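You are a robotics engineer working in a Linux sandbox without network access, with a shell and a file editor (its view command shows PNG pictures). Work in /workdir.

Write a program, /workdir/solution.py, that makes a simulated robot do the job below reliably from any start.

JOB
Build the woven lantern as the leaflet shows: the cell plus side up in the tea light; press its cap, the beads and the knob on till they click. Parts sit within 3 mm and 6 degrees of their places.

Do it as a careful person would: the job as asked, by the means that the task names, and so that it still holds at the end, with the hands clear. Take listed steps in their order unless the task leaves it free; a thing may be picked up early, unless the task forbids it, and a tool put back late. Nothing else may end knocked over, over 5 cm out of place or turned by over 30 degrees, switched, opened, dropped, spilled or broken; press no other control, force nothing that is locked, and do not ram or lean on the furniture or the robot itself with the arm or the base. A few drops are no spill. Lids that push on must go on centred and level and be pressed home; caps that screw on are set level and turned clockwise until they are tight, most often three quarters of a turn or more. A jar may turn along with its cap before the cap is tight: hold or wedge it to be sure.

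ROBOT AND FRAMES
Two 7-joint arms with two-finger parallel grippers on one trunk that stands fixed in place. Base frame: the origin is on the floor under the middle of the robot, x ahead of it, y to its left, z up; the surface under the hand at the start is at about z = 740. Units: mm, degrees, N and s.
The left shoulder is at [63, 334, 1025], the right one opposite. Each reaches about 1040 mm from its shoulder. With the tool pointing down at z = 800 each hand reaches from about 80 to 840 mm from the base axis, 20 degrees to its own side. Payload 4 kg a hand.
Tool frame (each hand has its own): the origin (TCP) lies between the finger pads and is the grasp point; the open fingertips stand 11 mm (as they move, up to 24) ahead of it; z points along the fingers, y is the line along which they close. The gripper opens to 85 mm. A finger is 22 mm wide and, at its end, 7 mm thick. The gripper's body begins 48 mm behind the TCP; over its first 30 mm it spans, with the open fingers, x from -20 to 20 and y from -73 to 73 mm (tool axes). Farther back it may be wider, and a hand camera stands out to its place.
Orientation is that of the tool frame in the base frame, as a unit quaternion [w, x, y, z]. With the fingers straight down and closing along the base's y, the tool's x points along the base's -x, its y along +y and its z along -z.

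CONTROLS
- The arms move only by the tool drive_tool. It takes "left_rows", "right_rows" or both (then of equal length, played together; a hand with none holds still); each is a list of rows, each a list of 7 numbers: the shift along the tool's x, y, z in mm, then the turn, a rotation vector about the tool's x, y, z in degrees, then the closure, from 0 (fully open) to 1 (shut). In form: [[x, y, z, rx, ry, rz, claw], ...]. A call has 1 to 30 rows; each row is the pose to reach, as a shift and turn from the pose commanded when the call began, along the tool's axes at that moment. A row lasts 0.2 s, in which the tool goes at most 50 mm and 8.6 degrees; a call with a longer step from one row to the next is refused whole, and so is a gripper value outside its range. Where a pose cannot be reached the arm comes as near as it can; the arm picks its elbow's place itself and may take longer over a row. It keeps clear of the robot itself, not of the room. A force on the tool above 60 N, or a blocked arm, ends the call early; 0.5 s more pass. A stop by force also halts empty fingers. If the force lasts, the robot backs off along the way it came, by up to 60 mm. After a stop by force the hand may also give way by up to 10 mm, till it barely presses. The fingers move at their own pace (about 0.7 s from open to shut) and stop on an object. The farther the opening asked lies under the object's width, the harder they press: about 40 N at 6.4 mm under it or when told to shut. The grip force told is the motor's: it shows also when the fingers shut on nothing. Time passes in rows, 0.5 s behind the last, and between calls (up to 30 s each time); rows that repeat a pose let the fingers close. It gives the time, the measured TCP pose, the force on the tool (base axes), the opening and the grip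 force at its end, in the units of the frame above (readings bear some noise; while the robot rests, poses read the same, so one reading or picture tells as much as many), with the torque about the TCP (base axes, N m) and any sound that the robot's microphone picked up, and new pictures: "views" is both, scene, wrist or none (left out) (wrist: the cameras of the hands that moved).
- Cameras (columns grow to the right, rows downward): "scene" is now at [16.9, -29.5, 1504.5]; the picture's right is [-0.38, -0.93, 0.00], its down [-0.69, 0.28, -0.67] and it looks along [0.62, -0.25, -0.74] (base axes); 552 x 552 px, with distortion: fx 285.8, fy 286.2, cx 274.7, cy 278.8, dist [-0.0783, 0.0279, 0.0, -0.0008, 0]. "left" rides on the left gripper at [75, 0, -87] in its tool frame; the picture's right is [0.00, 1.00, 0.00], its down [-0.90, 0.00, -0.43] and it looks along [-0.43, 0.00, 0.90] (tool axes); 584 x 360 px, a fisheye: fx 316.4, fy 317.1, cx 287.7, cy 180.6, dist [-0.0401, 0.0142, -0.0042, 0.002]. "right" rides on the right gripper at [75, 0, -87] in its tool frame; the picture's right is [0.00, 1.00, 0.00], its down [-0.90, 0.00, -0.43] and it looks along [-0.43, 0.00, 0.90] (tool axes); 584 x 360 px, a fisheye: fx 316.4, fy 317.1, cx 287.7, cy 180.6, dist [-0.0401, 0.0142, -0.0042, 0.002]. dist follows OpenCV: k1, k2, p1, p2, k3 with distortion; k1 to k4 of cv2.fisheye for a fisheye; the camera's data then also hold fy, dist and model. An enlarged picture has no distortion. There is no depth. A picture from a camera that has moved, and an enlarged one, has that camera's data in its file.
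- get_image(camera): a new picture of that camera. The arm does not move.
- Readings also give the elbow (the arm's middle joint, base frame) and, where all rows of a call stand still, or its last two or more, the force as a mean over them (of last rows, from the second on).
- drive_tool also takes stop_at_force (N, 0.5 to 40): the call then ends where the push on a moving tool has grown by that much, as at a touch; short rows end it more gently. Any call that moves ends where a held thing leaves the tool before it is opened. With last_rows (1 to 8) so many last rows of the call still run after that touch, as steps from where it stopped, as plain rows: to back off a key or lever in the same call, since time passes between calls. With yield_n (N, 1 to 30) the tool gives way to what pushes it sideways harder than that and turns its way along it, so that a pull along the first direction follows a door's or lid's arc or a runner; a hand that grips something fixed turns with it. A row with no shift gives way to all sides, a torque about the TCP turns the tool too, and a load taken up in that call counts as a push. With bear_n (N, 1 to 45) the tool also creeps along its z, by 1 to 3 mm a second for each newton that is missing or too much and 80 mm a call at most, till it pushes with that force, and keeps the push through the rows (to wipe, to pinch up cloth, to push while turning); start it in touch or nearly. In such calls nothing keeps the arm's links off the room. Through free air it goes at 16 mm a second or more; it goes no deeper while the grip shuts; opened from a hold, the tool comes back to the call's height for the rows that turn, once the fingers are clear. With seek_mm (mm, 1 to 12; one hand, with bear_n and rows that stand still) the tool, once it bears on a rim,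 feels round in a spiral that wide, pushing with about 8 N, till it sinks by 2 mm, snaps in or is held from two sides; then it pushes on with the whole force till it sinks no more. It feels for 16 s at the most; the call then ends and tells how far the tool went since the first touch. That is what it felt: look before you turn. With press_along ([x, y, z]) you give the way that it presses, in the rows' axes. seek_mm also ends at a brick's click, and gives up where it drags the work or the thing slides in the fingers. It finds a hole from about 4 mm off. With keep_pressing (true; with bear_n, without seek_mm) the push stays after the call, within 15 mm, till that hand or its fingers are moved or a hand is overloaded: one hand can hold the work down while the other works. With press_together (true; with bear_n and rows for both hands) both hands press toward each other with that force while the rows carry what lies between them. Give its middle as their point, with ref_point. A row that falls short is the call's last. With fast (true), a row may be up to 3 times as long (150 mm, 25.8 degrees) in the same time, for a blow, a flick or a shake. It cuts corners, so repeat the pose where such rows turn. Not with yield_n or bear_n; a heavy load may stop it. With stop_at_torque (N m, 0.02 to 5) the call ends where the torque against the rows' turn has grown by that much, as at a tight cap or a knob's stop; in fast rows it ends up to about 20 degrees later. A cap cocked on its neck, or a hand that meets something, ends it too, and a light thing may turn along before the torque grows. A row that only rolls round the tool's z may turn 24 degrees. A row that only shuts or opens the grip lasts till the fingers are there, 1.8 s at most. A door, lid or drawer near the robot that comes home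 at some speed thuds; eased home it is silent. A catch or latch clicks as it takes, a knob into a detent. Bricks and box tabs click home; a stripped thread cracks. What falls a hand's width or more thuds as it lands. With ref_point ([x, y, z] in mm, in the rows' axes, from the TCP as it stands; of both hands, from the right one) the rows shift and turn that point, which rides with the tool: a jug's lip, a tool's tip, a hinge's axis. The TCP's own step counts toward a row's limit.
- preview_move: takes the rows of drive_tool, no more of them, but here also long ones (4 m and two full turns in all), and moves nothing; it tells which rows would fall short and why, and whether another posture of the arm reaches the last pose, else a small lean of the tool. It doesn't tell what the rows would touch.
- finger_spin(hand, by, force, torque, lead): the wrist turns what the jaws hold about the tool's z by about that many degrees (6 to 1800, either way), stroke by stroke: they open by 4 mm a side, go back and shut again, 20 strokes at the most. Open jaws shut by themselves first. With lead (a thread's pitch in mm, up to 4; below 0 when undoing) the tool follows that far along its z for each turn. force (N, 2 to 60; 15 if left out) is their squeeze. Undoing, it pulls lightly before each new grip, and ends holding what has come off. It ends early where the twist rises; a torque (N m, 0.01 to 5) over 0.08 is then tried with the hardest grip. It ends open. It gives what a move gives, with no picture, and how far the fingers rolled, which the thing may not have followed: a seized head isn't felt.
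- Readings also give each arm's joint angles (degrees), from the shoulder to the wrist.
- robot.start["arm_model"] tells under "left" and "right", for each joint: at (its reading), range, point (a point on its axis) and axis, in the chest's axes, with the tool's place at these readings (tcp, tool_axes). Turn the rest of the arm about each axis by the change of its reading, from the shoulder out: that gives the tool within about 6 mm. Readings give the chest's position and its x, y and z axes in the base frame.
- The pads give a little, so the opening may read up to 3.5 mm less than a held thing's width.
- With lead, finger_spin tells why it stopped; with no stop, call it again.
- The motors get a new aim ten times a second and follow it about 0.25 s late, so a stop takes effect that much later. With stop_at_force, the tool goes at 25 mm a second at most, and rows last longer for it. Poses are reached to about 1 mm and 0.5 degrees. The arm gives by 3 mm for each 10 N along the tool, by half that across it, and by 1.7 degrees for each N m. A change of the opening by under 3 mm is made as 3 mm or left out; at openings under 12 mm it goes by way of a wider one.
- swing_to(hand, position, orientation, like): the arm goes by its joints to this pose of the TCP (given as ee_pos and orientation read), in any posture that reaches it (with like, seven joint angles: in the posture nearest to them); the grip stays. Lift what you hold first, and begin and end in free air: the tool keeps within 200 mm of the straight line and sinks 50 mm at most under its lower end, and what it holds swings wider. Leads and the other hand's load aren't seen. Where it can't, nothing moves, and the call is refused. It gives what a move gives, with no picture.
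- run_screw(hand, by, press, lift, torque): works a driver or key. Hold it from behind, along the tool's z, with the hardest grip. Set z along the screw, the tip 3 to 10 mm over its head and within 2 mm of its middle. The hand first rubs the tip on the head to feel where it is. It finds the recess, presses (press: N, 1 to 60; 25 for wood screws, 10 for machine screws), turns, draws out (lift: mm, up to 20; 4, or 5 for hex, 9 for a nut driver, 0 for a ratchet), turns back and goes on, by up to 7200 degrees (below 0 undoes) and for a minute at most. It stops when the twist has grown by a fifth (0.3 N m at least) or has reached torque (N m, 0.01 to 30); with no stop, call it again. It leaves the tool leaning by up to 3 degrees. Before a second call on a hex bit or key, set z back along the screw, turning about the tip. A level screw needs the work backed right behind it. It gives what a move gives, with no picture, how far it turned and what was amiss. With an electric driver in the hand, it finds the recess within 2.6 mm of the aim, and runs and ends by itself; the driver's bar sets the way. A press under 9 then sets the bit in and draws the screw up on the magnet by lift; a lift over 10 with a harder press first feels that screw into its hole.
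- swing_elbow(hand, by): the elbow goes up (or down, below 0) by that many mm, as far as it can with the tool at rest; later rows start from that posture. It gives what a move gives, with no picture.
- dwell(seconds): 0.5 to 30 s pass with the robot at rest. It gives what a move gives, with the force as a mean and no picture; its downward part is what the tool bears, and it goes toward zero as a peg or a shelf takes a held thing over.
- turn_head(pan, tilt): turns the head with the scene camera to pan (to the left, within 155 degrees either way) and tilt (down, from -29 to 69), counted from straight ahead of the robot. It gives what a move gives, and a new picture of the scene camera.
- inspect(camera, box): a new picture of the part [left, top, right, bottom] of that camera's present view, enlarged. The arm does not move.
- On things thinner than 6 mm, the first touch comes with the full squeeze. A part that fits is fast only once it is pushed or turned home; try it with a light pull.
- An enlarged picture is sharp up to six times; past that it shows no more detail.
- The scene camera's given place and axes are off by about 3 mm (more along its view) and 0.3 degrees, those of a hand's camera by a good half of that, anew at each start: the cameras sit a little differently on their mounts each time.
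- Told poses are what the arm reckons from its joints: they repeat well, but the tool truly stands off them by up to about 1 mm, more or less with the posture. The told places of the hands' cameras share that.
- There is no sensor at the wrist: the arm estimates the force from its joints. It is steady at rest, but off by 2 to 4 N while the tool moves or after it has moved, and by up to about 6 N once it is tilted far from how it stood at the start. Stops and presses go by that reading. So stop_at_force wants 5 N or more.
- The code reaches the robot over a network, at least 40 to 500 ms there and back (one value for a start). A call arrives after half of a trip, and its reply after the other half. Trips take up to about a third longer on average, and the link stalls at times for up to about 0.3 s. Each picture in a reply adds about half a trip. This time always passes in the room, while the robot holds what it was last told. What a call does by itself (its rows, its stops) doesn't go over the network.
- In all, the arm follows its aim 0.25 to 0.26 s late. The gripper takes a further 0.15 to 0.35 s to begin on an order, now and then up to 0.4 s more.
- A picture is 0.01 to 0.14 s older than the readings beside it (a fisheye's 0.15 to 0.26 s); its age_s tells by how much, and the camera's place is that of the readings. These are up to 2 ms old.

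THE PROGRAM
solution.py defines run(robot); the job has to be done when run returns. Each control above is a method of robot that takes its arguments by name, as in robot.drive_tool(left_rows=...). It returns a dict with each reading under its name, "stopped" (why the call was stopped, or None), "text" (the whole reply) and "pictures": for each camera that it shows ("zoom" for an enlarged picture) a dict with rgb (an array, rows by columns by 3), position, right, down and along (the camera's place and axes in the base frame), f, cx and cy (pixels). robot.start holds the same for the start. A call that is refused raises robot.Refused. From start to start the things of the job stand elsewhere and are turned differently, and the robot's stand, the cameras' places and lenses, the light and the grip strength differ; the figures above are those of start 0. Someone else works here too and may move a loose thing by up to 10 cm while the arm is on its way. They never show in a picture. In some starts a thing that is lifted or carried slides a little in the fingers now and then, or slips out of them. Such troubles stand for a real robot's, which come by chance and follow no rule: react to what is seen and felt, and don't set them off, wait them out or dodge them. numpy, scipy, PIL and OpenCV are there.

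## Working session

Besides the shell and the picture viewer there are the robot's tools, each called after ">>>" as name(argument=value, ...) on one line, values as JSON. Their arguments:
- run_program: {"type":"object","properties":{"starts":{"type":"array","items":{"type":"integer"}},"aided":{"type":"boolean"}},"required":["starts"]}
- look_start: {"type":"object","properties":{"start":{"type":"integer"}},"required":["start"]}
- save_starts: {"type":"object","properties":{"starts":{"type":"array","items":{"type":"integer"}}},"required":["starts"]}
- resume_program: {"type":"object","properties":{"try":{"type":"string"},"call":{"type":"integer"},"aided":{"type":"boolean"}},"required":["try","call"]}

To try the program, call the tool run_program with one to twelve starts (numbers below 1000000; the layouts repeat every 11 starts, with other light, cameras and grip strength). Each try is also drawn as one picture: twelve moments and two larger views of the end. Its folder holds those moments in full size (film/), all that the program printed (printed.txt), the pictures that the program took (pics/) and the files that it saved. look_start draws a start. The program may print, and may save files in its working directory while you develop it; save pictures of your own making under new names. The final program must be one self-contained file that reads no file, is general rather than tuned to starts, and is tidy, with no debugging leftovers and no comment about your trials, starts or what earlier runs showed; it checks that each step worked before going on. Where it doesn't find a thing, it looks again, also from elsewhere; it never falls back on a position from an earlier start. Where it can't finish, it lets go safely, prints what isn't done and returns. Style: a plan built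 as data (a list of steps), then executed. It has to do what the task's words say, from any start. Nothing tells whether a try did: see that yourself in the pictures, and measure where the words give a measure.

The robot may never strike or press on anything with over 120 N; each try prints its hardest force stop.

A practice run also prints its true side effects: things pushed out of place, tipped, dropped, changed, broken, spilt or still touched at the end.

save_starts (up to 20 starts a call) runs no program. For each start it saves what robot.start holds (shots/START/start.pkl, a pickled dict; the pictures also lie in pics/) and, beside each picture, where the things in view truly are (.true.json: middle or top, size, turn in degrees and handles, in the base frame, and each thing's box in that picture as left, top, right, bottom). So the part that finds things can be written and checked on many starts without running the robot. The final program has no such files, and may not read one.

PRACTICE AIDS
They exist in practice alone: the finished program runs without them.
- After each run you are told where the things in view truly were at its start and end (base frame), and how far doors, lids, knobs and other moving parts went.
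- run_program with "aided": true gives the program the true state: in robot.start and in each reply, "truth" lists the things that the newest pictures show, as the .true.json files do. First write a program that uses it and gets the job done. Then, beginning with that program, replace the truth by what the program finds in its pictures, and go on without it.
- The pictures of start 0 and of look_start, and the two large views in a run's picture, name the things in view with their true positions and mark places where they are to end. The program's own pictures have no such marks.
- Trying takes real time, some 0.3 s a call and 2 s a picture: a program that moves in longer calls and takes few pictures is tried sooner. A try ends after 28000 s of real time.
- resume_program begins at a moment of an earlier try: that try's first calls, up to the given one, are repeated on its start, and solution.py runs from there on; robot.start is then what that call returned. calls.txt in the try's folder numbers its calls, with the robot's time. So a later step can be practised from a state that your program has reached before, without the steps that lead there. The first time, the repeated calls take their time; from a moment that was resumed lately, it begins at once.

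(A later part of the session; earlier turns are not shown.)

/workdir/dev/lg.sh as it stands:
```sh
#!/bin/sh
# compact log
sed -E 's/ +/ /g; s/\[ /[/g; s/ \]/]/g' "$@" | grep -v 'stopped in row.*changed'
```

>>> run_program(starts=[2,5])

```text
start 2: the program ran to its end; ended at 970 s after 565 calls; force stops 0; side effects: none; picture: runs/017_start2/film.png
truly, at the start (base frame, mm): tea light body middle [484.0, -157.0, 747.0], turned 40.0 degrees; coin cell middle [520.0, -227.0, 756.0], turned -90.0 degrees; paper shade middle [426.0, -375.0, 775.0], turned 24.0 degrees; grooved post middle [718.0, -141.0, 812.0], turned -90.0 degrees; grooved post middle [772.0, -141.0, 812.0], turned -90.0 degrees; grooved post middle [718.0, -195.0, 812.0], turned -90.0 degrees; grooved post middle [772.0, -195.0, 812.0], turned -90.0 degrees; red woven panel middle [616.0, -627.0, 795.0], turned -90.0 degrees; blue woven panel middle [662.0, -628.0, 795.0], turned -90.0 degrees; red woven panel middle [754.0, -627.0, 795.0], turned -90.0 degrees; blue woven panel middle [708.0, -627.0, 795.0], turned -90.0 degrees; top frame middle [777.0, -398.0, 744.0], turned -87.0 degrees; red card arch middle [525.0, -627.0, 774.0], turned -90.0 degrees; blue card arch middle [571.0, -627.0, 778.0], turned -90.0 degrees; flame cap middle [642.0, -211.0, 755.0], turned 73.0 degrees; gold bead middle [466.0, -277.0, 749.0], turned -25.0 degrees
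truly, at the end (base frame, mm): tea light body middle [626.0, -417.0, 773.0], turned 45.0 degrees; coin cell middle [626.0, -418.0, 779.0], turned -90.0 degrees; paper shade middle [626.0, -418.0, 801.0], turned 40.0 degrees; grooved post middle [580.0, -463.0, 820.0], turned -90.0 degrees; grooved post middle [580.0, -372.0, 820.0], turned -90.0 degrees; grooved post middle [672.0, -463.0, 820.0], turned -90.0 degrees; grooved post middle [672.0, -371.0, 820.0], turned -90.0 degrees; red woven panel middle [672.0, -417.0, 816.0], turned -90.0 degrees; blue woven panel middle [626.0, -463.0, 816.0], turned 0.0 degrees; red woven panel middle [580.0, -418.0, 816.0], turned -90.0 degrees; blue woven panel middle [626.0, -371.0, 816.0], turned 0.0 degrees; top frame middle [626.0, -417.0, 872.0], turned -90.0 degrees; red card arch middle [626.0, -417.0, 898.0], turned 0.0 degrees; blue card arch middle [626.0, -417.0, 903.0], turned -90.0 degrees; flame cap middle [626.0, -417.0, 791.0], turned 102.0 degrees; gold bead middle [672.0, -463.0, 885.0], turned -24.0 degrees

start 5: the program ran to its end; ended at 1000 s after 592 calls; force stops 0; side effects: none; picture: runs/017_start5/film.png
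truly, at the start (base frame, mm): tea light body middle [702.0, -305.0, 747.0], turned 15.0 degrees; coin cell middle [520.0, -227.0, 756.0], turned -90.0 degrees; paper shade middle [343.0, -356.0, 775.0], turned 143.0 degrees; grooved post middle [718.0, -140.0, 812.0], turned -90.0 degrees; grooved post middle [772.0, -140.0, 812.0], turned -90.0 degrees; grooved post middle [718.0, -194.0, 812.0], turned -90.0 degrees; grooved post middle [772.0, -194.0, 812.0], turned -90.0 degrees; red woven panel middle [617.0, -627.0, 795.0], turned -90.0 degrees; blue woven panel middle [663.0, -627.0, 795.0], turned -90.0 degrees; red woven panel middle [755.0, -627.0, 795.0], turned -90.0 degrees; blue woven panel middle [709.0, -627.0, 795.0], turned -90.0 degrees; top frame middle [775.0, -404.0, 744.0], turned -87.0 degrees; red card arch middle [525.0, -627.0, 774.0], turned -90.0 degrees; blue card arch middle [571.0, -627.0, 778.0], turned -90.0 degrees; flame cap middle [493.0, -292.0, 755.0], turned 167.0 degrees; gold bead middle [487.0, -509.0, 749.0], turned -125.0 degrees
truly, at the end (base frame, mm): coin cell middle [625.0, -417.0, 779.0], turned -103.0 degrees; paper shade middle [626.0, -418.0, 801.0], turned 139.0 degrees; grooved post middle [580.0, -464.0, 820.0], turned -90.0 degrees; grooved post middle [580.0, -372.0, 820.0], turned -89.0 degrees; grooved post middle [672.0, -464.0, 820.0], turned -90.0 degrees; grooved post middle [672.0, -372.0, 820.0], turned -90.0 degrees; red woven panel middle [672.0, -418.0, 816.0], turned -90.0 degrees; blue woven panel middle [626.0, -464.0, 816.0], turned 0.0 degrees; red woven panel middle [580.0, -418.0, 816.0], turned -90.0 degrees; blue woven panel middle [626.0, -372.0, 816.0], turned 0.0 degrees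; top frame middle [626.0, -418.0, 872.0], turned -90.0 degrees; red card arch middle [626.0, -418.0, 898.0], turned 0.0 degrees; blue card arch middle [626.0, -417.0, 903.0], turned -90.0 degrees; flame cap middle [626.0, -418.0, 791.0], turned 167.0 degrees; gold bead middle [580.0, -464.0, 885.0], turned -124.0 degrees; gold bead middle [580.0, -372.0, 885.0], turned 69.0 degrees
```

```bash
cd /workdir && dev/lg.sh runs/017_start5/log.txt | grep -v "slot\|lantern\|calib" | head -230
```

```text
 37 65 STEP tea light
 37 65 hold [702.7 -301.1 739.98 0. 0. 0.] yaw 165 tilt 0 cost 6.0 [0. 0. 11.]
 40 79 look [702.53 -304.74 740.25 0. 0. 0.] 0.92
 43 85 gripped 38.0 [-0.1 -0.4 0.5]
 49 95 held change [0.16 -0.13 -0.16 -0.01 -0.01 -0.] 0.79 w 38.0
 51 100 down [0.21 0.12 4.53 0.03 0.14 0.06] [1.8 0.9 2.7]
 55 103 seated [-0.03 0.33 -0.14 -0.12 -0.02 -0.] 0.86
 55 103 STEP cell
 55 103 hold [520.7 -227.1 753.98 0. 0. 0.] yaw 180 tilt 0 cost 7.5 [0. 0. 11.]
 58 110 look [520.14 -227.32 753.69 0. 0. 0.] 0.94
 61 115 gripped 24.4 [-0.1 2. 0.3]
 66 122 held change [0.34 -0.09 -0.74 0.02 1.69 -0.] 0.8 w 23.6
 70 130 down [0.28 -0.13 3.7 0.03 0.15 0.] [0.2 -0.1 0.5]
 74 133 seated [0.23 0.12 1.63 0.03 0.3 0.] 0.82
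 74 133 STEP cap
 74 133 hold [494.7 -291.1 739.98 0. 0. 0.] yaw 180 tilt 0 cost 1.0 [0. 0. 10.]
 77 139 look [493.91 -292.03 740.85 0. 0. 0.] 0.98
 80 146 gripped 35.6 [0.5 2. -0.2]
 85 152 held change [-0.31 -0.07 0.48 -0.05 -0.3 -0.] 0.86 w 38.0
 87 157 down [0.5 -0.16 1.34 -0.05 0.3 0.02] [-1.3 0.7 3.6]
 92 167 touched 1.42
 93 169 pressed 12 1.22
 94 171 pressed 18 1.02
 95 173 pressed 24 0.92
 96 175 > heard: snap
 96 175 pressed 30 -0.08
 99 177 seated [0.36 -0.15 0.42 -0.09 -0.08 0.] 0.84
 99 177 STEP shade
 99 177 hold [346.7 -355.1 739.98 0. 0. 0.] yaw 180 tilt 0 cost 0.2 [0. 0. 49.]
 102 184 look [343.43 -356.14 740.25 0. 0. 0.] 0.93
 105 190 gripped 56.4 [0.2 1.1 -0.2]
 110 196 held change [0.07 -0.28 1.12 0.29 0.39 -0.] 0.87 w 56.0
 116 209 down [1.04 0.25 -1.55 0.29 -0.28 0.02] [-1. 0.9 4.7]
 120 212 seated [0.56 -0.02 -0.04 -0. 0.08 -0.] 0.8
 120 212 STEP far right post
 120 212 hold [721.7 -194.1 757.98 0. 0. 0.] yaw 180 tilt 20 cost 8.2 [1. 0. 86.]
 125 219 look [717.97 -194.59 758.15 -0.12 -0.07 -0.21] 0.7
 128 226 gripped 14.0 [-0.1 0. 0.]
 133 233 held change [1.48 0.01 -0.92 0. -0.24 -0.03] 0.73 w 14.0
 140 246 unsettled [[1.04, 0.42, 0.21]]
 142 250 down [0.91 -0.37 1.27 0.04 -0.17 0.19] [-0.6 0.6 4.9]
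 146 254 seated [-0.01 0.37 0.35 0.2 -0.11 0.42] 0.69
 146 254 STEP near right post
 146 254 hold [721.7 -140.1 757.98 0. 0. 0.] yaw 180 tilt 15 cost 0.2 [1. 0. 86.]
 151 261 look [717.96 -140.51 758.17 -0.11 -0.07 -0.16] 0.72
 154 269 gripped 14.0 [1.6 -2. -1.4]
 159 276 held change [0.54 -0.18 0.09 0.03 0.27 0.03] 0.72 w 14.0
 162 284 down [1.17 -0.5 0.14 -0.13 -0.11 0.25] [-0.6 0.5 -1.]
 166 288 seated [0.28 0.12 0.49 0.25 0.19 0.32] 0.64
 166 288 STEP far left post
 166 288 hold [775.7 -194.1 757.98 0. 0. 0.] yaw 180 tilt 20 cost 8.2 [1. 0. 86.]
 171 295 look [772.73 -194.49 758.06 -0.11 -0.07 -0.7] 0.59
 175 304 gripped 14.0 [-1.4 -1.1 -1.7]
 180 311 held change [-0.4 0.03 -0.05 0.09 0.02 -0.01] 0.69 w 14.0
 187 324 down [0.53 0.15 -0.2 0.04 -0.08 -0.47] [-3.3 -0.7 4.8]
 191 329 seated [-0.22 0.39 0.03 -0.17 -0.04 -0.06] 0.69
 191 329 STEP near left post
 191 329 hold [775.7 -140.1 757.98 0. 0. 0.] yaw 180 tilt 30 cost 7.2 [1. 0. 86.]
 196 336 look [775.86 -140.07 757.96 -0. 0. 0.19] 0.5
 217 366 hold [775.7 -140.1 757.98 0. 0. 0.] yaw 180 tilt 40 cost 11.1 [2. 0. 86.]
 219 375 > right hand out of reach, approached as far as the arm can: row 1
 219 375 elbow [35.7 36.1 23.7 91.1 -0.8 16.8 -20.3]
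 223 378 look [775.97 -136.25 758.05 -0.27 0.01 0.15] 0.75
 226 386 gripped 14.0 [-0.1 -4.3 -0.4]
 232 396 held change [-1.23 -0.04 -3.33 -0.01 0.01 -0.02] 0.65 w 14.0
 239 408 unsettled [[0.1, -0.39, -0.35]]
 241 412 down [0.1 -0.07 1.45 -0.1 -0. -0.16] [-0.8 -2.5 0.7]
 245 416 seated [-0.09 -0.36 -0.67 0.51 -0.04 0.03] 0.62
 245 416 STEP far panel
 245 416 hold [619.7 -629.1 744.98 0. 0. 90.] yaw 90 tilt 0 cost 2.8 [0. 0. 91.]
 247 424 > right hand out of reach, approached as far as the arm can: row 1
 247 424 elbow [-14.9 44.8 28.8 63.9 -20.6 76.1 -48.6]
 251 427 look [616.96 -627.46 745.1 -0.76 -0.69 90.18] 0.91
 254 433 gripped 2.4 [-0.9 1.6 -1.2]
 259 439 held change [-1.02 0.53 0.46 0.02 -0.16 0.11] 0.75 w 2.4
 266 451 unsettled [[-0.09, -0.83, -0.08], [-0.12, -0.84, -0.63]]
 268 460 down [0.12 -0.75 -0.55 -0.38 -0.03 0.1] [-2.8 1.9 5.]
 272 464 seated [-0. -0.19 0.1 0.03 0.08 0.25] 0.97
 272 464 STEP right panel
 272 464 hold [665.7 -629.1 744.98 0. 0. 90.] yaw 90 tilt 0 cost 1.5 [0. 0. 91.]
 277 470 look [662.66 -627.17 744.87 -0.59 -0.44 90.53] 0.77
 280 476 gripped 2.4 [1.1 -0.9 -0.3]
 285 484 held change [0.25 -0.12 1.14 0.02 0.03 0.07] 0.87 w 2.4
 292 496 unsettled [[0.47, -0.07, -0.35], [0.48, -0.2, -0.35]]
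 294 504 down [-0.19 0.84 -1.25 0.17 0.11 0.08] [-1.6 0.9 3.7]
 298 508 seated [-0. -0.08 0.38 0.11 -0.01 -0.14] 0.72
 298 508 STEP left panel
 298 508 hold [711.7 -629.1 744.98 0. 0. 90.] yaw 90 tilt 5 cost 3.2 [0. 0. 91.]
 303 516 look [709.29 -626.93 744.7 -0.62 -0.75 90.13] 0.88
 306 522 gripped 2.4 [2. -1.9 1.6]
 311 529 held change [-0.28 -0.08 0.42 0.2 0.15 -0.04] 0.89 w 2.4
 318 547 > stopped in row 27 (right hand): the force on the tool change
 318 547 down [-0.5 -0.06 -1.04 0.22 0.02 0.06] [-0.9 1.2 0.]
 322 551 seated [0. 0.01 -0.15 -0.01 -0.03 -0.23] 0.77
 322 551 STEP near panel
 322 551 hold [757.7 -629.1 744.98 0. 0. 90.] yaw 90 tilt 30 cost 13.1 [0. 0. 91.]
 324 558 > right hand out of reach, approached as far as the arm can: row 1
 324 558 elbow [-8.5 57.5 6.4 41.2 24.8 76.2 -83.4]
 328 561 look [754.97 -627.17 745.05 -0.57 -0.56 90.07] 0.97
 331 567 gripped 2.4 [-0.6 0.1 0.3]
 336 574 held change [-0.2 0.64 -0.04 -0.06 -0.6 -0.04] 0.85 w 2.4
 341 588 > stopped in row 26 (right hand): the force on the tool change
 341 588 down [0.29 -0.07 0.28 -0.17 0.07 0.1] [0.1 -1.3 -0.8]
 345 592 seated [0.01 -0.1 -0.04 -0.08 -0.15 0.27] 0.96
 345 592 STEP frame
 345 592 hold [776.7 -405.1 739.98 0. 0. 3.] yaw 183 tilt 0 cost 2.9 [0. 44. 10.]
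 348 600 look [775.17 -404.17 740.06 0. 0. 2.82] 1.0
 351 606 gripped 26.8 [-0.7 0.6 0.2]
 356 612 held change [-0.01 -0.11 0.19 -0.06 -0.08 0.12] 0.79 w 26.8
 364 628 > stopped in row 10 (right hand): the force on the tool change
 364 628 down [0.3 0.25 0.03 -0.17 -0.03 0.01] [0. 1.5 0.6]
 368 631 seated [-0.09 0.51 -0.05 0.05 0.11 -0.22] 0.78
 368 631 STEP bead on the far right post
 368 631 hold [652.7 -175.1 739.98 0. 0. 0.] yaw 180 tilt 0 cost 1.2 [0. 0. 12.]
 371 637 look [651.87 -176.61 739.72 0. 0. 0.] 1.0
 374 643 gripped 18.4 [-1.6 1.9 -0.9]
 379 649 held change [0.76 0.01 -0.33 0. 0. 0.] 0.57 w 18.4
 382 656 down [0.23 0.15 1.22 -0.11 -0.23 -0.1] [0.5 -1.1 6.1]
 388 667 touched 0.04
 389 669 > heard: snap
 389 669 pressed 12 -1.06
 392 671 seated [-0.96 -0.64 -0.04 -0. 0. -0.] 0.98
 392 671 STEP bead on the near right post
 392 671 hold [746.7 -251.1 739.98 0. 0. 0.] yaw 180 tilt 0 cost 1.5 [0. 0. 12.]
 395 677 look [746.87 -251.17 739.98 0. 0. 0.] 0.02
 395 677 hold [486.7 -509.1 739.98 0. 0. 0.] yaw 180 tilt 0 cost 1.4 [0. 0. 12.]
 398 684 look [486.72 -509.44 739.79 0. 0. 0.] 1.0
 401 690 gripped 18.8 [-1.8 -2.4 1.5]
 406 695 held change [0.38 -0.09 -0.83 0. 0. -0.] 0.69 w 18.8
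 410 703 down [1.26 -0.44 1.8 -0.11 -0.11 0.03] [-1.2 0.6 5.7]
 416 714 touched -0.16
 417 716 > heard: snap
 417 716 pressed 12 -1.16
 420 718 seated [0.1 -0.35 0.09 -0. -0. 0.] 0.78
 420 718 STEP bead on the far left post
 420 718 hold [458.7 -393.1 739.98 0. 0. 0.] yaw 180 tilt 0 cost 3.3 [0. 0. 12.]
 423 724 look [458.42 -392.81 739.78 0. 0. 0.] 1.0
 426 730 gripped 17.6 [0.4 0.5 -0.4]
 431 736 held change [0.53 -0.04 -0.31 -0. -0. 0.] 0.63 w 17.6
 434 743 down [0.53 -0.37 1.46 -0.11 -0. 0.15] [-0.3 -0.1 0.5]
 439 753 touched 0.24
 440 755 pressed 12 -0.16
 441 756 > heard: snap
 441 756 pressed 18 -1.26
 444 759 seated [-0.56 0.6 -0.47 0. -0. 0.] 0.9
 444 759 STEP bead on the near left post
 448 771 > right hand out of reach, approached as far as the arm can: row 1
 448 771 elbow [25.9 14.7 -7.2 92.5 1.8 73.3 -33.5]
 466 792 hold [694.7 -233.1 739.98 0. 0. 0.] yaw 210 tilt 0 cost 3.2 [0. 0. 12.]
 469 801 look [693.15 -234.64 740. 0. 0. 0.] 1.0
 472 807 gripped 17.6 [1.3 -1.2 1.6]
 478 815 held change [-0.2 -0.1 -0.29 -0. 0. -0.] 0.87 w 17.6
 481 822 down [1.12 0.72 1.47 0.26 -0.09 -0.1] [0.2 -1. 6.3]
 487 833 touched 0.14
 488 835 pressed 12 -0.46
 489 837 > heard: snap
 489 837 pressed 18 -1.16
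 492 840 seated [0.06 -0.68 0.05 -0. -0. 0.] 0.98
 492 840 STEP red arch
 492 840 hold [527.7 -629.1 751.98 0. 0. 90.] yaw 90 tilt 0 cost 1.5 [0. 0. 44.]
 497 848 look [525.19 -627.68 752.05 -0.06 -0.06 89.99] 0.94
 500 854 gripped 3.2 [-0.4 1.6 1.9]
 505 861 held change [-0. -0.1 -0.16 0.04 0.1 0.01] 0.9 w 2.8
 512 873 unsettled [[0.48, 0.27, -0.03], [0.48, 0.59, -0.01]]
 513 876 down [0.18 0.08 7.08 0.16 0.21 -0.21] [0.2 1.7 -0.2]
 516 877 held change [-0.16 0.06 0.59 -0.23 -0.19 0.24] 0.88 w 2.8
 523 890 unsettled [[-0.11, -0.13, -0.08], [-0.11, -0.31, 0.05]]
 524 892 down [0.1 -0.19 6.59 0.05 -0.09 0.12] [-0.2 0.8 -0.1]
 527 893 held change [-0.06 -0.17 0.27 0.03 0.05 -0.07] 0.9 w 2.8
 534 906 unsettled [[-0.25, 0.43, 0.19], [-0.25, 0.12, 0.25]]
 536 909 down [-0.18 0.33 -0.58 -0.09 0.07 -0.26] [-0.2 -0.2 6.4]
 541 914 seated [-0.07 -0.14 -0.16 -0.01 0. -0.21] 0.93
 541 914 STEP blue arch
 541 914 hold [573.7 -629.1 751.98 0. 0. 90.] yaw 90 tilt 0 cost 4.4 [-19. 0. 41.]
 546 922 look [570.94 -628.02 752.03 -0.06 -0.06 90.04] 0.89
 549 929 gripped 2.8 [0.3 2.2 -1.]
 554 935 held change [-0.42 0.45 0.06 0.04 -0.48 -0.22] 0.83 w 2.8
 562 950 down [-0.15 -0.81 0.3 -0.12 -0.47 -0.1] [-0.9 0.7 7.1]
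 567 955 seated [0.41 0.14 0.14 0.14 0. 0.21] 0.89
 567 955 STEP knob
 567 955 hold [394.7 -447.1 739.98 0. 0. 0.] yaw 180 tilt 0 cost 0.2 [0. 0. 13.]
 570 962 look [394.03 -449.05 740.04 0. 0. 0.] 1.0
 574 970 gripped 24.8 [0.2 0.1 0.3]
 579 976 held change [-0.17 -0.1 -0.33 -0. 0. 0.] 0.57 w 24.8
 582 983 down [0.32 -0.12 1.7 -0. -0.11 0.18] [-1.2 -0.1 4.3]
 587 993 touched -0.0
 588 995 pressed 12 -0.3
 589 997 > heard: snap
 589 997 pressed 18 -1.3
 592 1000 seated [-0.23 -0.16 0.38 -0. 0. 0.] 0.62
```

View /workdir/runs/017_start5/film.png

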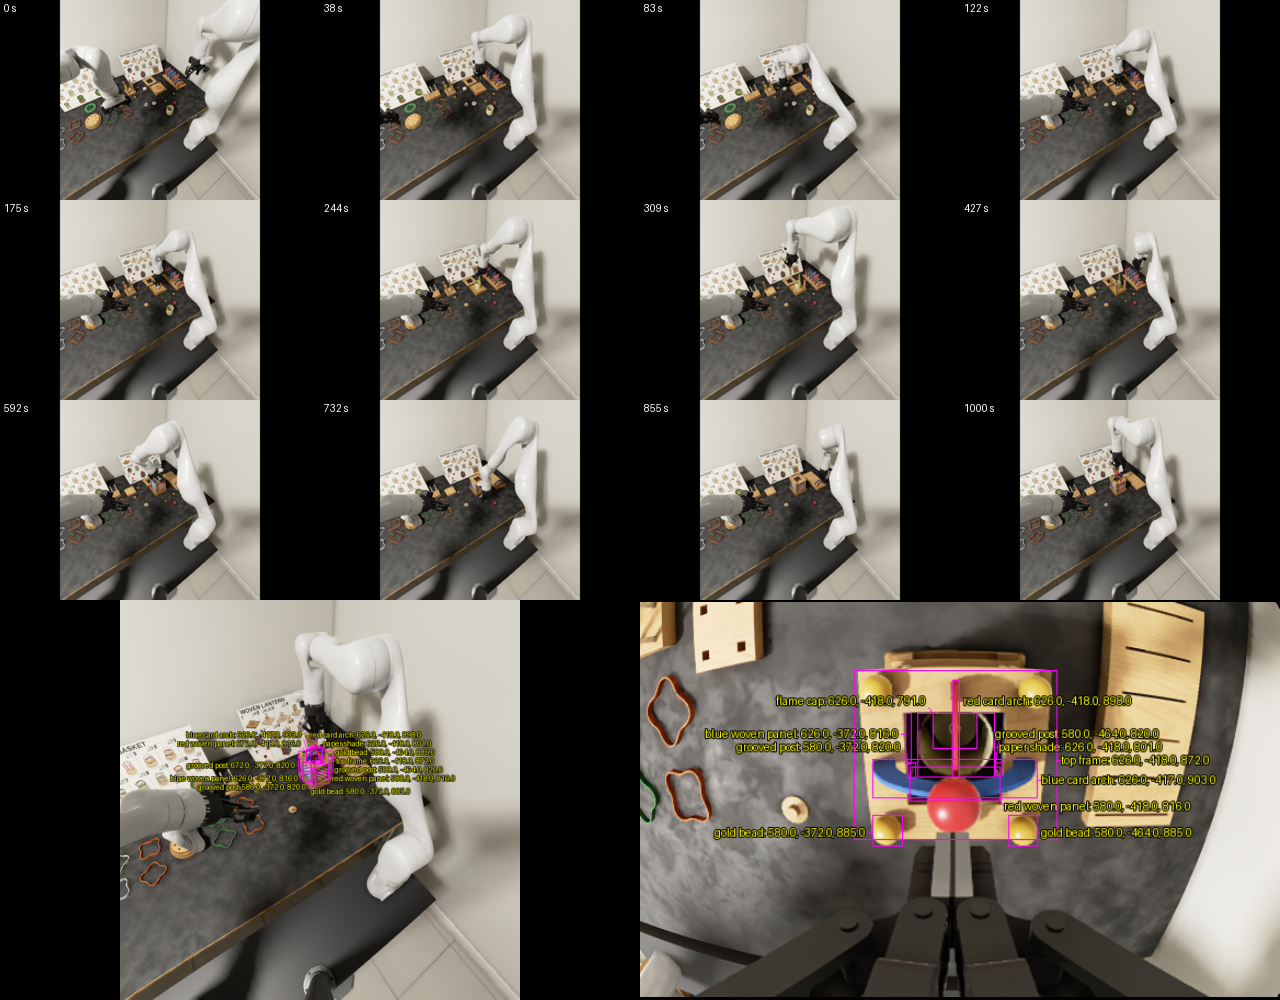

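>>> run_program(starts=[0,1,3,4,6,7,8,9,10])

```text
start 0: the program ran to its end; ended at 908 s after 570 calls; force stops 0; side effects: none; picture: runs/018_start0/film.png
truly, at the start (base frame, mm): tea light body middle [575.0, -280.0, 747.0], turned -9.0 degrees; coin cell middle [520.0, -227.0, 756.0], turned -90.0 degrees; paper shade middle [625.0, -165.0, 775.0], turned -63.0 degrees; grooved post middle [718.0, -140.0, 812.0], turned -90.0 degrees; grooved post middle [772.0, -140.0, 812.0], turned -90.0 degrees; grooved post middle [718.0, -194.0, 812.0], turned -90.0 degrees; grooved post middle [772.0, -194.0, 812.0], turned -90.0 degrees; red woven panel middle [617.0, -627.0, 795.0], turned -90.0 degrees; blue woven panel middle [663.0, -627.0, 795.0], turned -90.0 degrees; red woven panel middle [755.0, -627.0, 795.0], turned -90.0 degrees; blue woven panel middle [709.0, -627.0, 795.0], turned -90.0 degrees; top frame middle [764.0, -377.0, 744.0], turned 2.0 degrees; red card arch middle [525.0, -627.0, 774.0], turned -90.0 degrees; blue card arch middle [571.0, -627.0, 778.0], turned -90.0 degrees; flame cap middle [670.0, -258.0, 755.0], turned -49.0 degrees; gold bead middle [463.0, -468.0, 749.0], turned -97.0 degrees
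truly, at the end (base frame, mm): tea light body middle [626.0, -417.0, 773.0], turned -12.0 degrees; coin cell middle [625.0, -417.0, 779.0], turned -90.0 degrees; paper shade middle [626.0, -417.0, 801.0], turned -63.0 degrees; grooved post middle [579.0, -463.0, 820.0], turned -90.0 degrees; grooved post middle [580.0, -371.0, 820.0], turned -90.0 degrees; grooved post middle [672.0, -464.0, 820.0], turned -90.0 degrees; grooved post middle [672.0, -372.0, 820.0], turned -90.0 degrees; red woven panel middle [672.0, -417.0, 816.0], turned -90.0 degrees; blue woven panel middle [626.0, -464.0, 816.0], turned 0.0 degrees; red woven panel middle [580.0, -417.0, 816.0], turned -90.0 degrees; blue woven panel middle [627.0, -372.0, 816.0], turned 0.0 degrees; top frame middle [626.0, -418.0, 872.0], turned 0.0 degrees; red card arch middle [627.0, -418.0, 898.0], turned 0.0 degrees; blue card arch middle [626.0, -418.0, 903.0], turned -90.0 degrees; flame cap middle [626.0, -417.0, 791.0], turned -49.0 degrees; gold bead middle [672.0, -372.0, 885.0], turned -68.0 degrees

start 1: the program ran to its end; ended at 412 s after 261 calls; force stops 0; side effects: ln panel0 is still touched; picture: runs/018_start1/film.png
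truly, at the start (base frame, mm): tea light body middle [383.0, -488.0, 747.0], turned 124.0 degrees; coin cell middle [520.0, -277.0, 756.0], turned -90.0 degrees; paper shade middle [638.0, -217.0, 775.0], turned 109.0 degrees; grooved post middle [718.0, -191.0, 812.0], turned -90.0 degrees; grooved post middle [772.0, -191.0, 812.0], turned -90.0 degrees; grooved post middle [718.0, -245.0, 812.0], turned -90.0 degrees; grooved post middle [772.0, -245.0, 812.0], turned -90.0 degrees; red woven panel middle [616.0, -677.0, 795.0], turned -90.0 degrees; blue woven panel middle [662.0, -678.0, 795.0], turned -90.0 degrees; red woven panel middle [754.0, -677.0, 795.0], turned -90.0 degrees; blue woven panel middle [708.0, -677.0, 795.0], turned -90.0 degrees; top frame middle [772.0, -465.0, 744.0], turned -87.0 degrees; red card arch middle [525.0, -677.0, 774.0], turned -90.0 degrees; blue card arch middle [571.0, -677.0, 778.0], turned -90.0 degrees; flame cap middle [457.0, -297.0, 755.0], turned 105.0 degrees; gold bead middle [603.0, -326.0, 749.0], turned -35.0 degrees
truly, at the end (base frame, mm): tea light body middle [625.0, -467.0, 773.0], turned 125.0 degrees; coin cell middle [625.0, -466.0, 778.0], turned -90.0 degrees; paper shade middle [626.0, -467.0, 801.0], turned 79.0 degrees; grooved post middle [579.0, -513.0, 820.0], turned -90.0 degrees; grooved post middle [579.0, -421.0, 820.0], turned -90.0 degrees; grooved post middle [671.0, -513.0, 820.0], turned -90.0 degrees; grooved post middle [671.0, -421.0, 820.0], turned -90.0 degrees; red woven panel middle [615.0, -673.0, 806.0], turned -90.0 degrees; blue woven panel middle [662.0, -678.0, 795.0], turned -90.0 degrees; red woven panel middle [754.0, -677.0, 795.0], turned -90.0 degrees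; blue woven panel middle [708.0, -677.0, 795.0], turned -90.0 degrees; top frame middle [772.0, -465.0, 744.0], turned -87.0 degrees; red card arch middle [525.0, -677.0, 774.0], turned -90.0 degrees; blue card arch middle [571.0, -677.0, 778.0], turned -90.0 degrees; flame cap middle [625.0, -467.0, 791.0], turned 104.0 degrees; gold bead middle [603.0, -326.0, 749.0], turned -35.0 degrees
shade: the arm stopped on its way (stopped in row 2 (right hand): the held thing left the tool; the commanded pose is now the measured one)
far panel: the panel has slipped out of the fingers
far panel: the arm stopped on its way (stopped in row 5 (right hand): the arm was blocked; the commanded pose is now the measured one)
far panel: the arm stopped on its way (stopped in row 5 (right hand): the arm was blocked; the commanded pose is now the measured one)
Stopped: the far panel could not be fitted

start 3: the program ran to its end; ended at 895 s after 527 calls; force stops 0; side effects: none; picture: runs/018_start3/film.png
truly, at the start (base frame, mm): tea light body middle [572.0, -309.0, 747.0], turned -95.0 degrees; coin cell middle [520.0, -227.0, 756.0], turned -90.0 degrees; paper shade middle [640.0, -211.0, 775.0], turned -71.0 degrees; grooved post middle [718.0, -141.0, 812.0], turned -90.0 degrees; grooved post middle [772.0, -141.0, 812.0], turned -90.0 degrees; grooved post middle [718.0, -195.0, 812.0], turned -90.0 degrees; grooved post middle [772.0, -195.0, 812.0], turned -90.0 degrees; red woven panel middle [616.0, -627.0, 795.0], turned -90.0 degrees; blue woven panel middle [662.0, -628.0, 795.0], turned -90.0 degrees; red woven panel middle [754.0, -627.0, 795.0], turned -90.0 degrees; blue woven panel middle [708.0, -627.0, 795.0], turned -90.0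 degrees; top frame middle [755.0, -481.0, 744.0], turned 161.0 degrees; red card arch middle [525.0, -627.0, 774.0], turned -90.0 degrees; blue card arch middle [571.0, -627.0, 778.0], turned -90.0 degrees; flame cap middle [489.0, -166.0, 755.0], turned 83.0 degrees; gold bead middle [493.0, -373.0, 749.0], turned -122.0 degrees
truly, at the end (base frame, mm): tea light body middle [626.0, -418.0, 773.0], turned -46.0 degrees; coin cell middle [626.0, -418.0, 779.0], turned -90.0 degrees; paper shade middle [625.0, -417.0, 801.0], turned -71.0 degrees; grooved post middle [580.0, -463.0, 820.0], turned -90.0 degrees; grooved post middle [580.0, -371.0, 820.0], turned -89.0 degrees; grooved post middle [672.0, -463.0, 820.0], turned -92.0 degrees; grooved post middle [672.0, -371.0, 820.0], turned -90.0 degrees; red woven panel middle [672.0, -417.0, 816.0], turned -90.0 degrees; blue woven panel middle [626.0, -463.0, 816.0], turned 0.0 degrees; red woven panel middle [580.0, -417.0, 816.0], turned -90.0 degrees; blue woven panel middle [626.0, -371.0, 816.0], turned 0.0 degrees; top frame middle [625.0, -417.0, 872.0], turned -180.0 degrees; red card arch middle [626.0, -417.0, 898.0], turned 0.0 degrees; blue card arch middle [626.0, -417.0, 902.0], turned 90.0 degrees; flame cap middle [626.0, -418.0, 791.0], turned 82.0 degrees; gold bead middle [672.0, -371.0, 885.0], turned -155.0 degrees

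start 4: the program ran to its end; ended at 905 s after 568 calls; force stops 0; side effects: none; picture: runs/018_start4/film.png
truly, at the start (base frame, mm): tea light body middle [578.0, -257.0, 747.0], turned 85.0 degrees; coin cell middle [520.0, -227.0, 756.0], turned -90.0 degrees; paper shade middle [723.0, -254.0, 775.0], turned 70.0 degrees; grooved post middle [718.0, -140.0, 812.0], turned -90.0 degrees; grooved post middle [772.0, -140.0, 812.0], turned -90.0 degrees; grooved post middle [718.0, -194.0, 812.0], turned -90.0 degrees; grooved post middle [772.0, -194.0, 812.0], turned -90.0 degrees; red woven panel middle [617.0, -627.0, 795.0], turned -90.0 degrees; blue woven panel middle [663.0, -627.0, 795.0], turned -90.0 degrees; red woven panel middle [755.0, -627.0, 795.0], turned -90.0 degrees; blue woven panel middle [709.0, -627.0, 795.0], turned -90.0 degrees; top frame middle [771.0, -367.0, 744.0], turned -86.0 degrees; red card arch middle [525.0, -627.0, 774.0], turned -90.0 degrees; blue card arch middle [571.0, -627.0, 778.0], turned -90.0 degrees; flame cap middle [421.0, -413.0, 755.0], turned -121.0 degrees; gold bead middle [738.0, -96.0, 749.0], turned 79.0 degrees
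truly, at the end (base frame, mm): tea light body middle [626.0, -417.0, 773.0], turned 79.0 degrees; coin cell middle [626.0, -418.0, 779.0], turned -90.0 degrees; paper shade middle [626.0, -418.0, 801.0], turned 10.0 degrees; grooved post middle [580.0, -464.0, 820.0], turned -90.0 degrees; grooved post middle [580.0, -372.0, 820.0], turned -90.0 degrees; grooved post middle [672.0, -464.0, 820.0], turned 0.0 degrees; grooved post middle [672.0, -372.0, 820.0], turned -90.0 degrees; red woven panel middle [672.0, -418.0, 816.0], turned -90.0 degrees; blue woven panel middle [626.0, -464.0, 816.0], turned 0.0 degrees; red woven panel middle [580.0, -418.0, 816.0], turned -90.0 degrees; blue woven panel middle [627.0, -372.0, 816.0], turned 0.0 degrees; top frame middle [626.0, -418.0, 872.0], turned -90.0 degrees; red card arch middle [627.0, -418.0, 898.0], turned 0.0 degrees; blue card arch middle [626.0, -418.0, 903.0], turned -90.0 degrees; flame cap middle [626.0, -417.0, 791.0], turned -121.0 degrees; gold bead middle [672.0, -464.0, 885.0], turned -131.0 degrees
frame: the frame has slipped out of the fingers

start 6: the program ran to its end; ended at 816 s after 530 calls; force stops 0; side effects: ln panel2 is still touched; picture: runs/018_start6/film.png
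truly, at the start (base frame, mm): tea light body middle [445.0, -270.0, 747.0], turned 99.0 degrees; coin cell middle [520.0, -227.0, 756.0], turned -90.0 degrees; paper shade middle [641.0, -211.0, 775.0], turned -64.0 degrees; grooved post middle [718.0, -141.0, 812.0], turned -90.0 degrees; grooved post middle [772.0, -141.0, 812.0], turned -90.0 degrees; grooved post middle [718.0, -195.0, 812.0], turned -90.0 degrees; grooved post middle [772.0, -195.0, 812.0], turned -90.0 degrees; red woven panel middle [616.0, -627.0, 795.0], turned -90.0 degrees; blue woven panel middle [662.0, -628.0, 795.0], turned -90.0 degrees; red woven panel middle [754.0, -627.0, 795.0], turned -90.0 degrees; blue woven panel middle [708.0, -627.0, 795.0], turned -90.0 degrees; top frame middle [774.0, -412.0, 744.0], turned -84.0 degrees; red card arch middle [525.0, -627.0, 774.0], turned -90.0 degrees; blue card arch middle [571.0, -627.0, 778.0], turned -90.0 degrees; flame cap middle [669.0, -294.0, 755.0], turned -122.0 degrees; gold bead middle [487.0, -476.0, 749.0], turned -14.0 degrees
truly, at the end (base frame, mm): tea light body middle [612.0, -419.0, 783.0], turned 110.0 degrees; coin cell middle [613.0, -420.0, 790.0], turned -84.0 degrees; paper shade middle [615.0, -421.0, 811.0], turned -79.0 degrees; grooved post middle [574.0, -475.0, 830.0], turned -88.0 degrees; grooved post middle [569.0, -381.0, 839.0], turned -87.0 degrees; grooved post middle [668.0, -468.0, 822.0], turned -88.0 degrees; grooved post middle [664.0, -375.0, 830.0], turned -87.0 degrees; red woven panel middle [666.0, -420.0, 821.0], turned -87.0 degrees; blue woven panel middle [620.0, -471.0, 822.0], turned 4.0 degrees; red woven panel middle [581.0, -432.0, 950.0], turned 89.0 degrees; blue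 woven panel middle [615.0, -378.0, 830.0], turned 4.0 degrees; top frame middle [774.0, -412.0, 744.0], turned -84.0 degrees; red card arch middle [525.0, -627.0, 774.0], turned -90.0 degrees; blue card arch middle [571.0, -627.0, 778.0], turned -90.0 degrees; gold bead middle [487.0, -476.0, 749.0], turned -14.0 degrees; gold bead middle [493.0, -420.0, 749.0], turned -32.0 degrees
near panel: the panel doesn't go into its seat
near panel: the panel is not seen in the fingers
near panel: the panel can't be fitted as it is held
Stopped: the near panel could not be fitted

start 7: the program ran to its end; ended at 1046 s after 649 calls; force stops 0; side effects: none; picture: runs/018_start7/film.png
truly, at the start (base frame, mm): tea light body middle [455.0, -594.0, 747.0], turned -113.0 degrees; coin cell middle [520.0, -227.0, 756.0], turned -90.0 degrees; paper shade middle [752.0, -268.0, 775.0], turned 74.0 degrees; grooved post middle [718.0, -141.0, 812.0], turned -90.0 degrees; grooved post middle [772.0, -141.0, 812.0], turned -90.0 degrees; grooved post middle [718.0, -195.0, 812.0], turned -90.0 degrees; grooved post middle [772.0, -195.0, 812.0], turned -90.0 degrees; red woven panel middle [616.0, -627.0, 795.0], turned -90.0 degrees; blue woven panel middle [662.0, -628.0, 795.0], turned -90.0 degrees; red woven panel middle [754.0, -627.0, 795.0], turned -90.0 degrees; blue woven panel middle [708.0, -627.0, 795.0], turned -90.0 degrees; top frame middle [761.0, -438.0, 744.0], turned -3.0 degrees; red card arch middle [525.0, -627.0, 774.0], turned -90.0 degrees; blue card arch middle [571.0, -627.0, 778.0], turned -90.0 degrees; flame cap middle [429.0, -255.0, 755.0], turned -45.0 degrees; gold bead middle [656.0, -259.0, 749.0], turned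 3.0 degrees
truly, at the end (base frame, mm): tea light body middle [626.0, -419.0, 773.0], turned -111.0 degrees; coin cell middle [626.0, -419.0, 779.0], turned -87.0 degrees; paper shade middle [626.0, -418.0, 801.0], turned -1.0 degrees; grooved post middle [580.0, -464.0, 820.0], turned -90.0 degrees; grooved post middle [580.0, -372.0, 820.0], turned -90.0 degrees; grooved post middle [672.0, -464.0, 820.0], turned -90.0 degrees; grooved post middle [672.0, -372.0, 820.0], turned -90.0 degrees; red woven panel middle [672.0, -417.0, 816.0], turned -90.0 degrees; blue woven panel middle [626.0, -464.0, 816.0], turned 0.0 degrees; red woven panel middle [580.0, -418.0, 816.0], turned -90.0 degrees; blue woven panel middle [626.0, -372.0, 816.0], turned 0.0 degrees; top frame middle [626.0, -418.0, 872.0], turned 0.0 degrees; red card arch middle [626.0, -417.0, 898.0], turned 0.0 degrees; blue card arch middle [626.0, -417.0, 903.0], turned -90.0 degrees; flame cap middle [626.0, -419.0, 790.0], turned -45.0 degrees; gold bead middle [580.0, -464.0, 885.0], turned 49.0 degrees
blue arch: the arch doesn't go into its seat

start 8: the program ran to its end; ended at 765 s after 405 calls; force stops 0; side effects: ln panel2 is still touched; picture: runs/018_start8/film.png
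truly, at the start (base frame, mm): tea light body middle [722.0, -306.0, 747.0], turned -11.0 degrees; coin cell middle [520.0, -277.0, 756.0], turned -90.0 degrees; paper shade middle [604.0, -234.0, 775.0], turned -80.0 degrees; grooved post middle [718.0, -190.0, 812.0], turned -90.0 degrees; grooved post middle [772.0, -190.0, 812.0], turned -90.0 degrees; grooved post middle [718.0, -244.0, 812.0], turned -90.0 degrees; grooved post middle [772.0, -244.0, 812.0], turned -90.0 degrees; red woven panel middle [617.0, -677.0, 795.0], turned -90.0 degrees; blue woven panel middle [663.0, -677.0, 795.0], turned -90.0 degrees; red woven panel middle [755.0, -677.0, 795.0], turned -90.0 degrees; blue woven panel middle [709.0, -677.0, 795.0], turned -90.0 degrees; top frame middle [777.0, -449.0, 744.0], turned -92.0 degrees; red card arch middle [525.0, -677.0, 774.0], turned -90.0 degrees; blue card arch middle [571.0, -677.0, 778.0], turned -90.0 degrees; flame cap middle [513.0, -361.0, 755.0], turned -149.0 degrees; gold bead middle [408.0, -323.0, 749.0], turned -42.0 degrees
truly, at the end (base frame, mm): coin cell middle [627.0, -468.0, 779.0], turned -90.0 degrees; paper shade middle [626.0, -467.0, 801.0], turned -81.0 degrees; grooved post middle [580.0, -514.0, 820.0], turned -90.0 degrees; grooved post middle [580.0, -421.0, 820.0], turned -90.0 degrees; grooved post middle [672.0, -513.0, 820.0], turned -90.0 degrees; grooved post middle [672.0, -421.0, 820.0], turned -90.0 degrees; red woven panel middle [672.0, -468.0, 816.0], turned -91.0 degrees; blue woven panel middle [626.0, -513.0, 816.0], turned 0.0 degrees; red woven panel middle [558.0, -573.0, 959.0], turned -154.0 degrees; blue woven panel middle [627.0, -421.0, 816.0], turned 0.0 degrees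; top frame middle [777.0, -449.0, 744.0], turned -92.0 degrees; red card arch middle [525.0, -677.0, 774.0], turned -90.0 degrees; blue card arch middle [571.0, -677.0, 778.0], turned -90.0 degrees; flame cap middle [626.0, -468.0, 791.0], turned -148.0 degrees; gold bead middle [408.0, -323.0, 749.0], turned -42.0 degrees; gold bead middle [517.0, -439.0, 749.0], turned -8.0 degrees
far right post: the post doesn't go into its seat
near panel: the arm stopped on its way (out of reach)
near panel: the arm stopped on its way (out of reach)
near panel: the arm stopped on its way (out of reach)
Stopped: the near panel could not be fitted

start 9: the program ran to its end; ended at 800 s after 537 calls; force stops 0; side effects: none; picture: runs/018_start9/film.png
truly, at the start (base frame, mm): tea light body middle [445.0, -526.0, 747.0], turned 82.0 degrees; coin cell middle [520.0, -227.0, 756.0], turned -90.0 degrees; paper shade middle [765.0, -318.0, 775.0], turned 152.0 degrees; grooved post middle [718.0, -140.0, 812.0], turned -90.0 degrees; grooved post middle [772.0, -140.0, 812.0], turned -90.0 degrees; grooved post middle [718.0, -194.0, 812.0], turned -90.0 degrees; grooved post middle [772.0, -194.0, 812.0], turned -90.0 degrees; red woven panel middle [617.0, -627.0, 795.0], turned -90.0 degrees; blue woven panel middle [663.0, -627.0, 795.0], turned -90.0 degrees; red woven panel middle [755.0, -627.0, 795.0], turned -90.0 degrees; blue woven panel middle [709.0, -627.0, 795.0], turned -90.0 degrees; top frame middle [759.0, -455.0, 744.0], turned -169.0 degrees; red card arch middle [525.0, -627.0, 774.0], turned -90.0 degrees; blue card arch middle [571.0, -627.0, 778.0], turned -90.0 degrees; flame cap middle [546.0, -172.0, 755.0], turned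 160.0 degrees; gold bead middle [512.0, -451.0, 749.0], turned 72.0 degrees
truly, at the end (base frame, mm): tea light body middle [626.0, -417.0, 773.0], turned 80.0 degrees; coin cell middle [626.0, -416.0, 778.0], turned -103.0 degrees; paper shade middle [626.0, -417.0, 801.0], turned -148.0 degrees; grooved post middle [580.0, -463.0, 820.0], turned -90.0 degrees; grooved post middle [580.0, -371.0, 820.0], turned -90.0 degrees; grooved post middle [672.0, -463.0, 820.0], turned -90.0 degrees; grooved post middle [672.0, -371.0, 820.0], turned -90.0 degrees; red woven panel middle [672.0, -417.0, 816.0], turned -90.0 degrees; blue woven panel middle [626.0, -463.0, 816.0], turned 0.0 degrees; red woven panel middle [580.0, -417.0, 816.0], turned -90.0 degrees; blue woven panel middle [626.0, -371.0, 816.0], turned 0.0 degrees; top frame middle [626.0, -417.0, 872.0], turned -180.0 degrees; red card arch middle [626.0, -417.0, 898.0], turned 0.0 degrees; blue card arch middle [626.0, -417.0, 903.0], turned -90.0 degrees; flame cap middle [626.0, -417.0, 790.0], turned 161.0 degrees; gold bead middle [672.0, -463.0, 885.0], turned 131.0 degrees

start 10: the program ran to its end; ended at 11 s after 6 calls; force stops 0; side effects: none; picture: runs/018_start10/film.png
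truly, at the start (base frame, mm): tea light body middle [401.0, -251.0, 747.0], turned 68.0 degrees; coin cell middle [520.0, -227.0, 756.0], turned -90.0 degrees; paper shade middle [765.0, -317.0, 775.0], turned 21.0 degrees; grooved post middle [718.0, -141.0, 812.0], turned -90.0 degrees; grooved post middle [772.0, -141.0, 812.0], turned -90.0 degrees; grooved post middle [718.0, -195.0, 812.0], turned -90.0 degrees; grooved post middle [772.0, -195.0, 812.0], turned -90.0 degrees; red woven panel middle [616.0, -627.0, 795.0], turned -90.0 degrees; blue woven panel middle [662.0, -628.0, 795.0], turned -90.0 degrees; red woven panel middle [754.0, -627.0, 795.0], turned -90.0 degrees; blue woven panel middle [708.0, -627.0, 795.0], turned -90.0 degrees; top frame middle [768.0, -448.0, 744.0], turned -91.0 degrees; red card arch middle [525.0, -627.0, 774.0], turned -90.0 degrees; blue card arch middle [571.0, -627.0, 778.0], turned -90.0 degrees; flame cap middle [514.0, -283.0, 755.0], turned -108.0 degrees; gold bead middle [593.0, -219.0, 749.0], turned 159.0 degrees
truly, at the end (base frame, mm): tea light body middle [401.0, -251.0, 747.0], turned 68.0 degrees; coin cell middle [520.0, -227.0, 756.0], turned -90.0 degrees; paper shade middle [765.0, -317.0, 775.0], turned 21.0 degrees; grooved post middle [718.0, -141.0, 812.0], turned -90.0 degrees; grooved post middle [772.0, -141.0, 812.0], turned -90.0 degrees; grooved post middle [718.0, -195.0, 812.0], turned -90.0 degrees; grooved post middle [772.0, -195.0, 812.0], turned -90.0 degrees; red woven panel middle [616.0, -627.0, 795.0], turned -90.0 degrees; blue woven panel middle [662.0, -628.0, 795.0], turned -90.0 degrees; red woven panel middle [754.0, -627.0, 795.0], turned -90.0 degrees; blue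 woven panel middle [708.0, -627.0, 795.0], turned -90.0 degrees; top frame middle [768.0, -448.0, 744.0], turned -91.0 degrees; red card arch middle [525.0, -627.0, 774.0], turned -90.0 degrees; blue card arch middle [571.0, -627.0, 778.0], turned -90.0 degrees; flame cap middle [514.0, -283.0, 755.0], turned -108.0 degrees; gold bead middle [593.0, -219.0, 749.0], turned 159.0 degrees
Stopped: the arm stopped on its way (out of reach)
```

```bash
cd /workdir && echo S10; dev/lg.sh runs/018_start10/log.txt; cat runs/018_start10/moves.txt; echo S8; dev/lg.sh runs/018_start8/log.txt | grep -v "slot\|lantern\|calib" | tail -18;  tail -9 runs/018_start8/moves.txt
```

```text
S10
 1 1 > left hand out of reach, approached as far as the arm can: row 2 (row 2: joint 4, 6 at its end (1 is at the shoulder); short by 9.0 mm and 0.0 degrees)
 6 11 > right hand out of reach, approached as far as the arm can: row 2 (row 2: the arm would meet the other arm; short by 31.0 mm and 3.0 degrees)
1 l 12 [170.49, 314.26, -79.26, -0.0, -0.11, -0.11, 0.0] {} [533.2, -100.6, 1077.0] [-0.4, 0.1, 0.4] 85.2 [42.4, 58.4, 4.1, 4.9, -3.9, 116.7, 138.2]
2 r 2 [0.0, 0.0, 0.0, 0.0, 0.0, -0.0, 0.0] {} [496.9, -565.3, 1007.9] [0.5, 1.5, -0.3] 85.2 [-9.2, 28.8, 31.7, 78.7, -15.2, 76.5, -138.9]
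3 r 26 [100.36, 427.86, -22.3, 0.18, -0.0, 179.77, 0.0] {} [403.6, -143.5, 1031.6] [6.1, -12.2, 1.2] 85.2 [16.2, 12.5, -11.5, 95.4, -1.1, 71.5, -29.5]
4 r 2 [0.0, 0.0, 0.0, -0.0, 0.0, -0.0, 0.0] {} [403.5, -143.5, 1031.7] [6.1, -12.1, 1.2] 85.2 [16.2, 12.5, -11.5, 95.5, -1.1, 71.5, -29.6]
6 r 6 [170.0, -0.0, 0.0, -0.0, 17.0, -0.0, 0.0] {} [434.7, -139.9, 1030.7] [-0.4, -7.7, 1.2] 85.2 [17.8, 13.9, -11.4, 94.0, 3.2, 68.1, -31.0]
S8
 373 697 STEP left panel
 373 697 hold [712.6 -677.4 744.86 0. 0. 90.] yaw 90 tilt 15 cost 6.5 [0. 0. 91.]
 378 706 look [708.93 -676.34 744.85 0.06 -0.04 90.28] 0.88
 381 713 gripped 2.3 [1.4 -0.1 1.9]
 386 721 held change [-1.17 0.7 -0.72 0.01 0.5 -0.01] 0.8 w 2.3
 389 734 > stopped in row 26 (right hand): the force on the tool change
 389 734 down [-0.04 -0.63 0.55 -0.05 -0.14 -0.02] [0.6 0.7 1.7]
 393 738 seated [0. 1.19 0.72 0.08 -0.21 -0.07] 0.86
 393 738 STEP near panel
 393 738 hold [758.6 -677.4 744.86 0. 0. 90.] yaw 270 tilt -35 cost 18.3 [0. 0. 91.]
 398 748 look [756.64 -676.6 745.23 -0.63 -0.61 90.04] 0.93
 401 756 gripped 2.3 [1.3 0.6 3.3]
 403 762 > right hand out of reach, approached as far as the arm can: row 13 (row 13: joint 6 at its end (1 is at the shoulder); short by 10.0 mm and 8.0 degrees)
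 403 762 TROUBLE the arm stopped on its way (out of reach)
 404 763 > right hand out of reach, approached as far as the arm can: row 2 (row 2: joint 6 at its end (1 is at the shoulder); short by 9.0 mm and 7.0 degrees)
 404 763 TROUBLE the arm stopped on its way (out of reach)
 405 764 > right hand out of reach, approached as far as the arm can: row 2 (row 2: joint 6 at its end (1 is at the shoulder); short by 6.0 mm and 5.0 degrees)
 405 764 TROUBLE the arm stopped on its way (out of reach)
395 r 2 [8.57, -0.01, 12.44, 0.14, -0.07, -0.08, 0.82] {} [717.9, -649.3, 919.4] [1.7, 0.5, 2.5] 14.8 [-11.4, 59.8, 2.5, 41.9, 33.8, 72.7, 93.8]
397 r 4 [1.84, 38.66, 35.52, 0.06, 0.09, -0.02, 0.82] {} [756.7, -667.9, 888.7] [1.5, -1.1, 2.4] 14.8 [-12.7, 72.2, 2.3, 19.7, 32.3, 80.7, 100.0]
399 r 3 [7.37, -1.45, 10.02, -0.67, 0.02, 0.41, 0.82] {} [755.4, -667.8, 876.7] [2.1, 0.7, 1.7] 14.8 [-12.7, 71.0, 2.3, 24.7, 32.5, 77.0, 97.6]
400 r 8 [15.97, -0.45, 22.79, -0.02, -0.02, -0.02, 0.82] {'stop_at_force': 8} [755.2, -667.7, 848.4] [1.4, 0.7, 3.2] 14.8 [-12.6, 72.1, 2.6, 27.3, 32.7, 73.8, 95.5]
401 r 3 [0.0, 0.0, 0.0, -0.0, 0.0, 0.0, 1.0] {} [755.3, -667.5, 849.0] [1.3, 0.6, 3.3] 2.3 [-12.6, 72.0, 2.6, 27.4, 32.7, 73.8, 95.6]
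402 r 4 [-12.03, 0.27, -17.21, 0.0, -0.0, -0.0, 1.0] {} [755.3, -667.5, 869.6] [2.0, -0.1, 2.6] 2.3 [-12.7, 71.1, 2.5, 25.8, 32.5, 76.0, 97.0]
403 r 29 [74.27, -172.56, -227.92, 102.8, -0.89, 147.31, 1.0] {} [569.6, -576.0, 1011.2] [1.8, 1.8, 1.6] 2.3 [-6.8, 61.0, 33.8, 24.9, 1.0, 117.4, 60.1]
404 r 17 [48.42, -80.35, -35.71, 68.97, -0.64, 98.17, 1.0] {} [567.4, -573.4, 1011.7] [1.2, 1.1, 1.6] 2.3 [-6.7, 60.8, 33.8, 25.2, 0.7, 117.7, 59.0]
405 r 17 [47.74, -78.27, -34.83, 68.37, -0.74, 97.1, 1.0] {} [564.4, -568.1, 1013.3] [1.1, 2.1, 1.8] 2.3 [-8.8, 58.9, 22.1, 26.8, 8.5, 117.3, 52.4]
```

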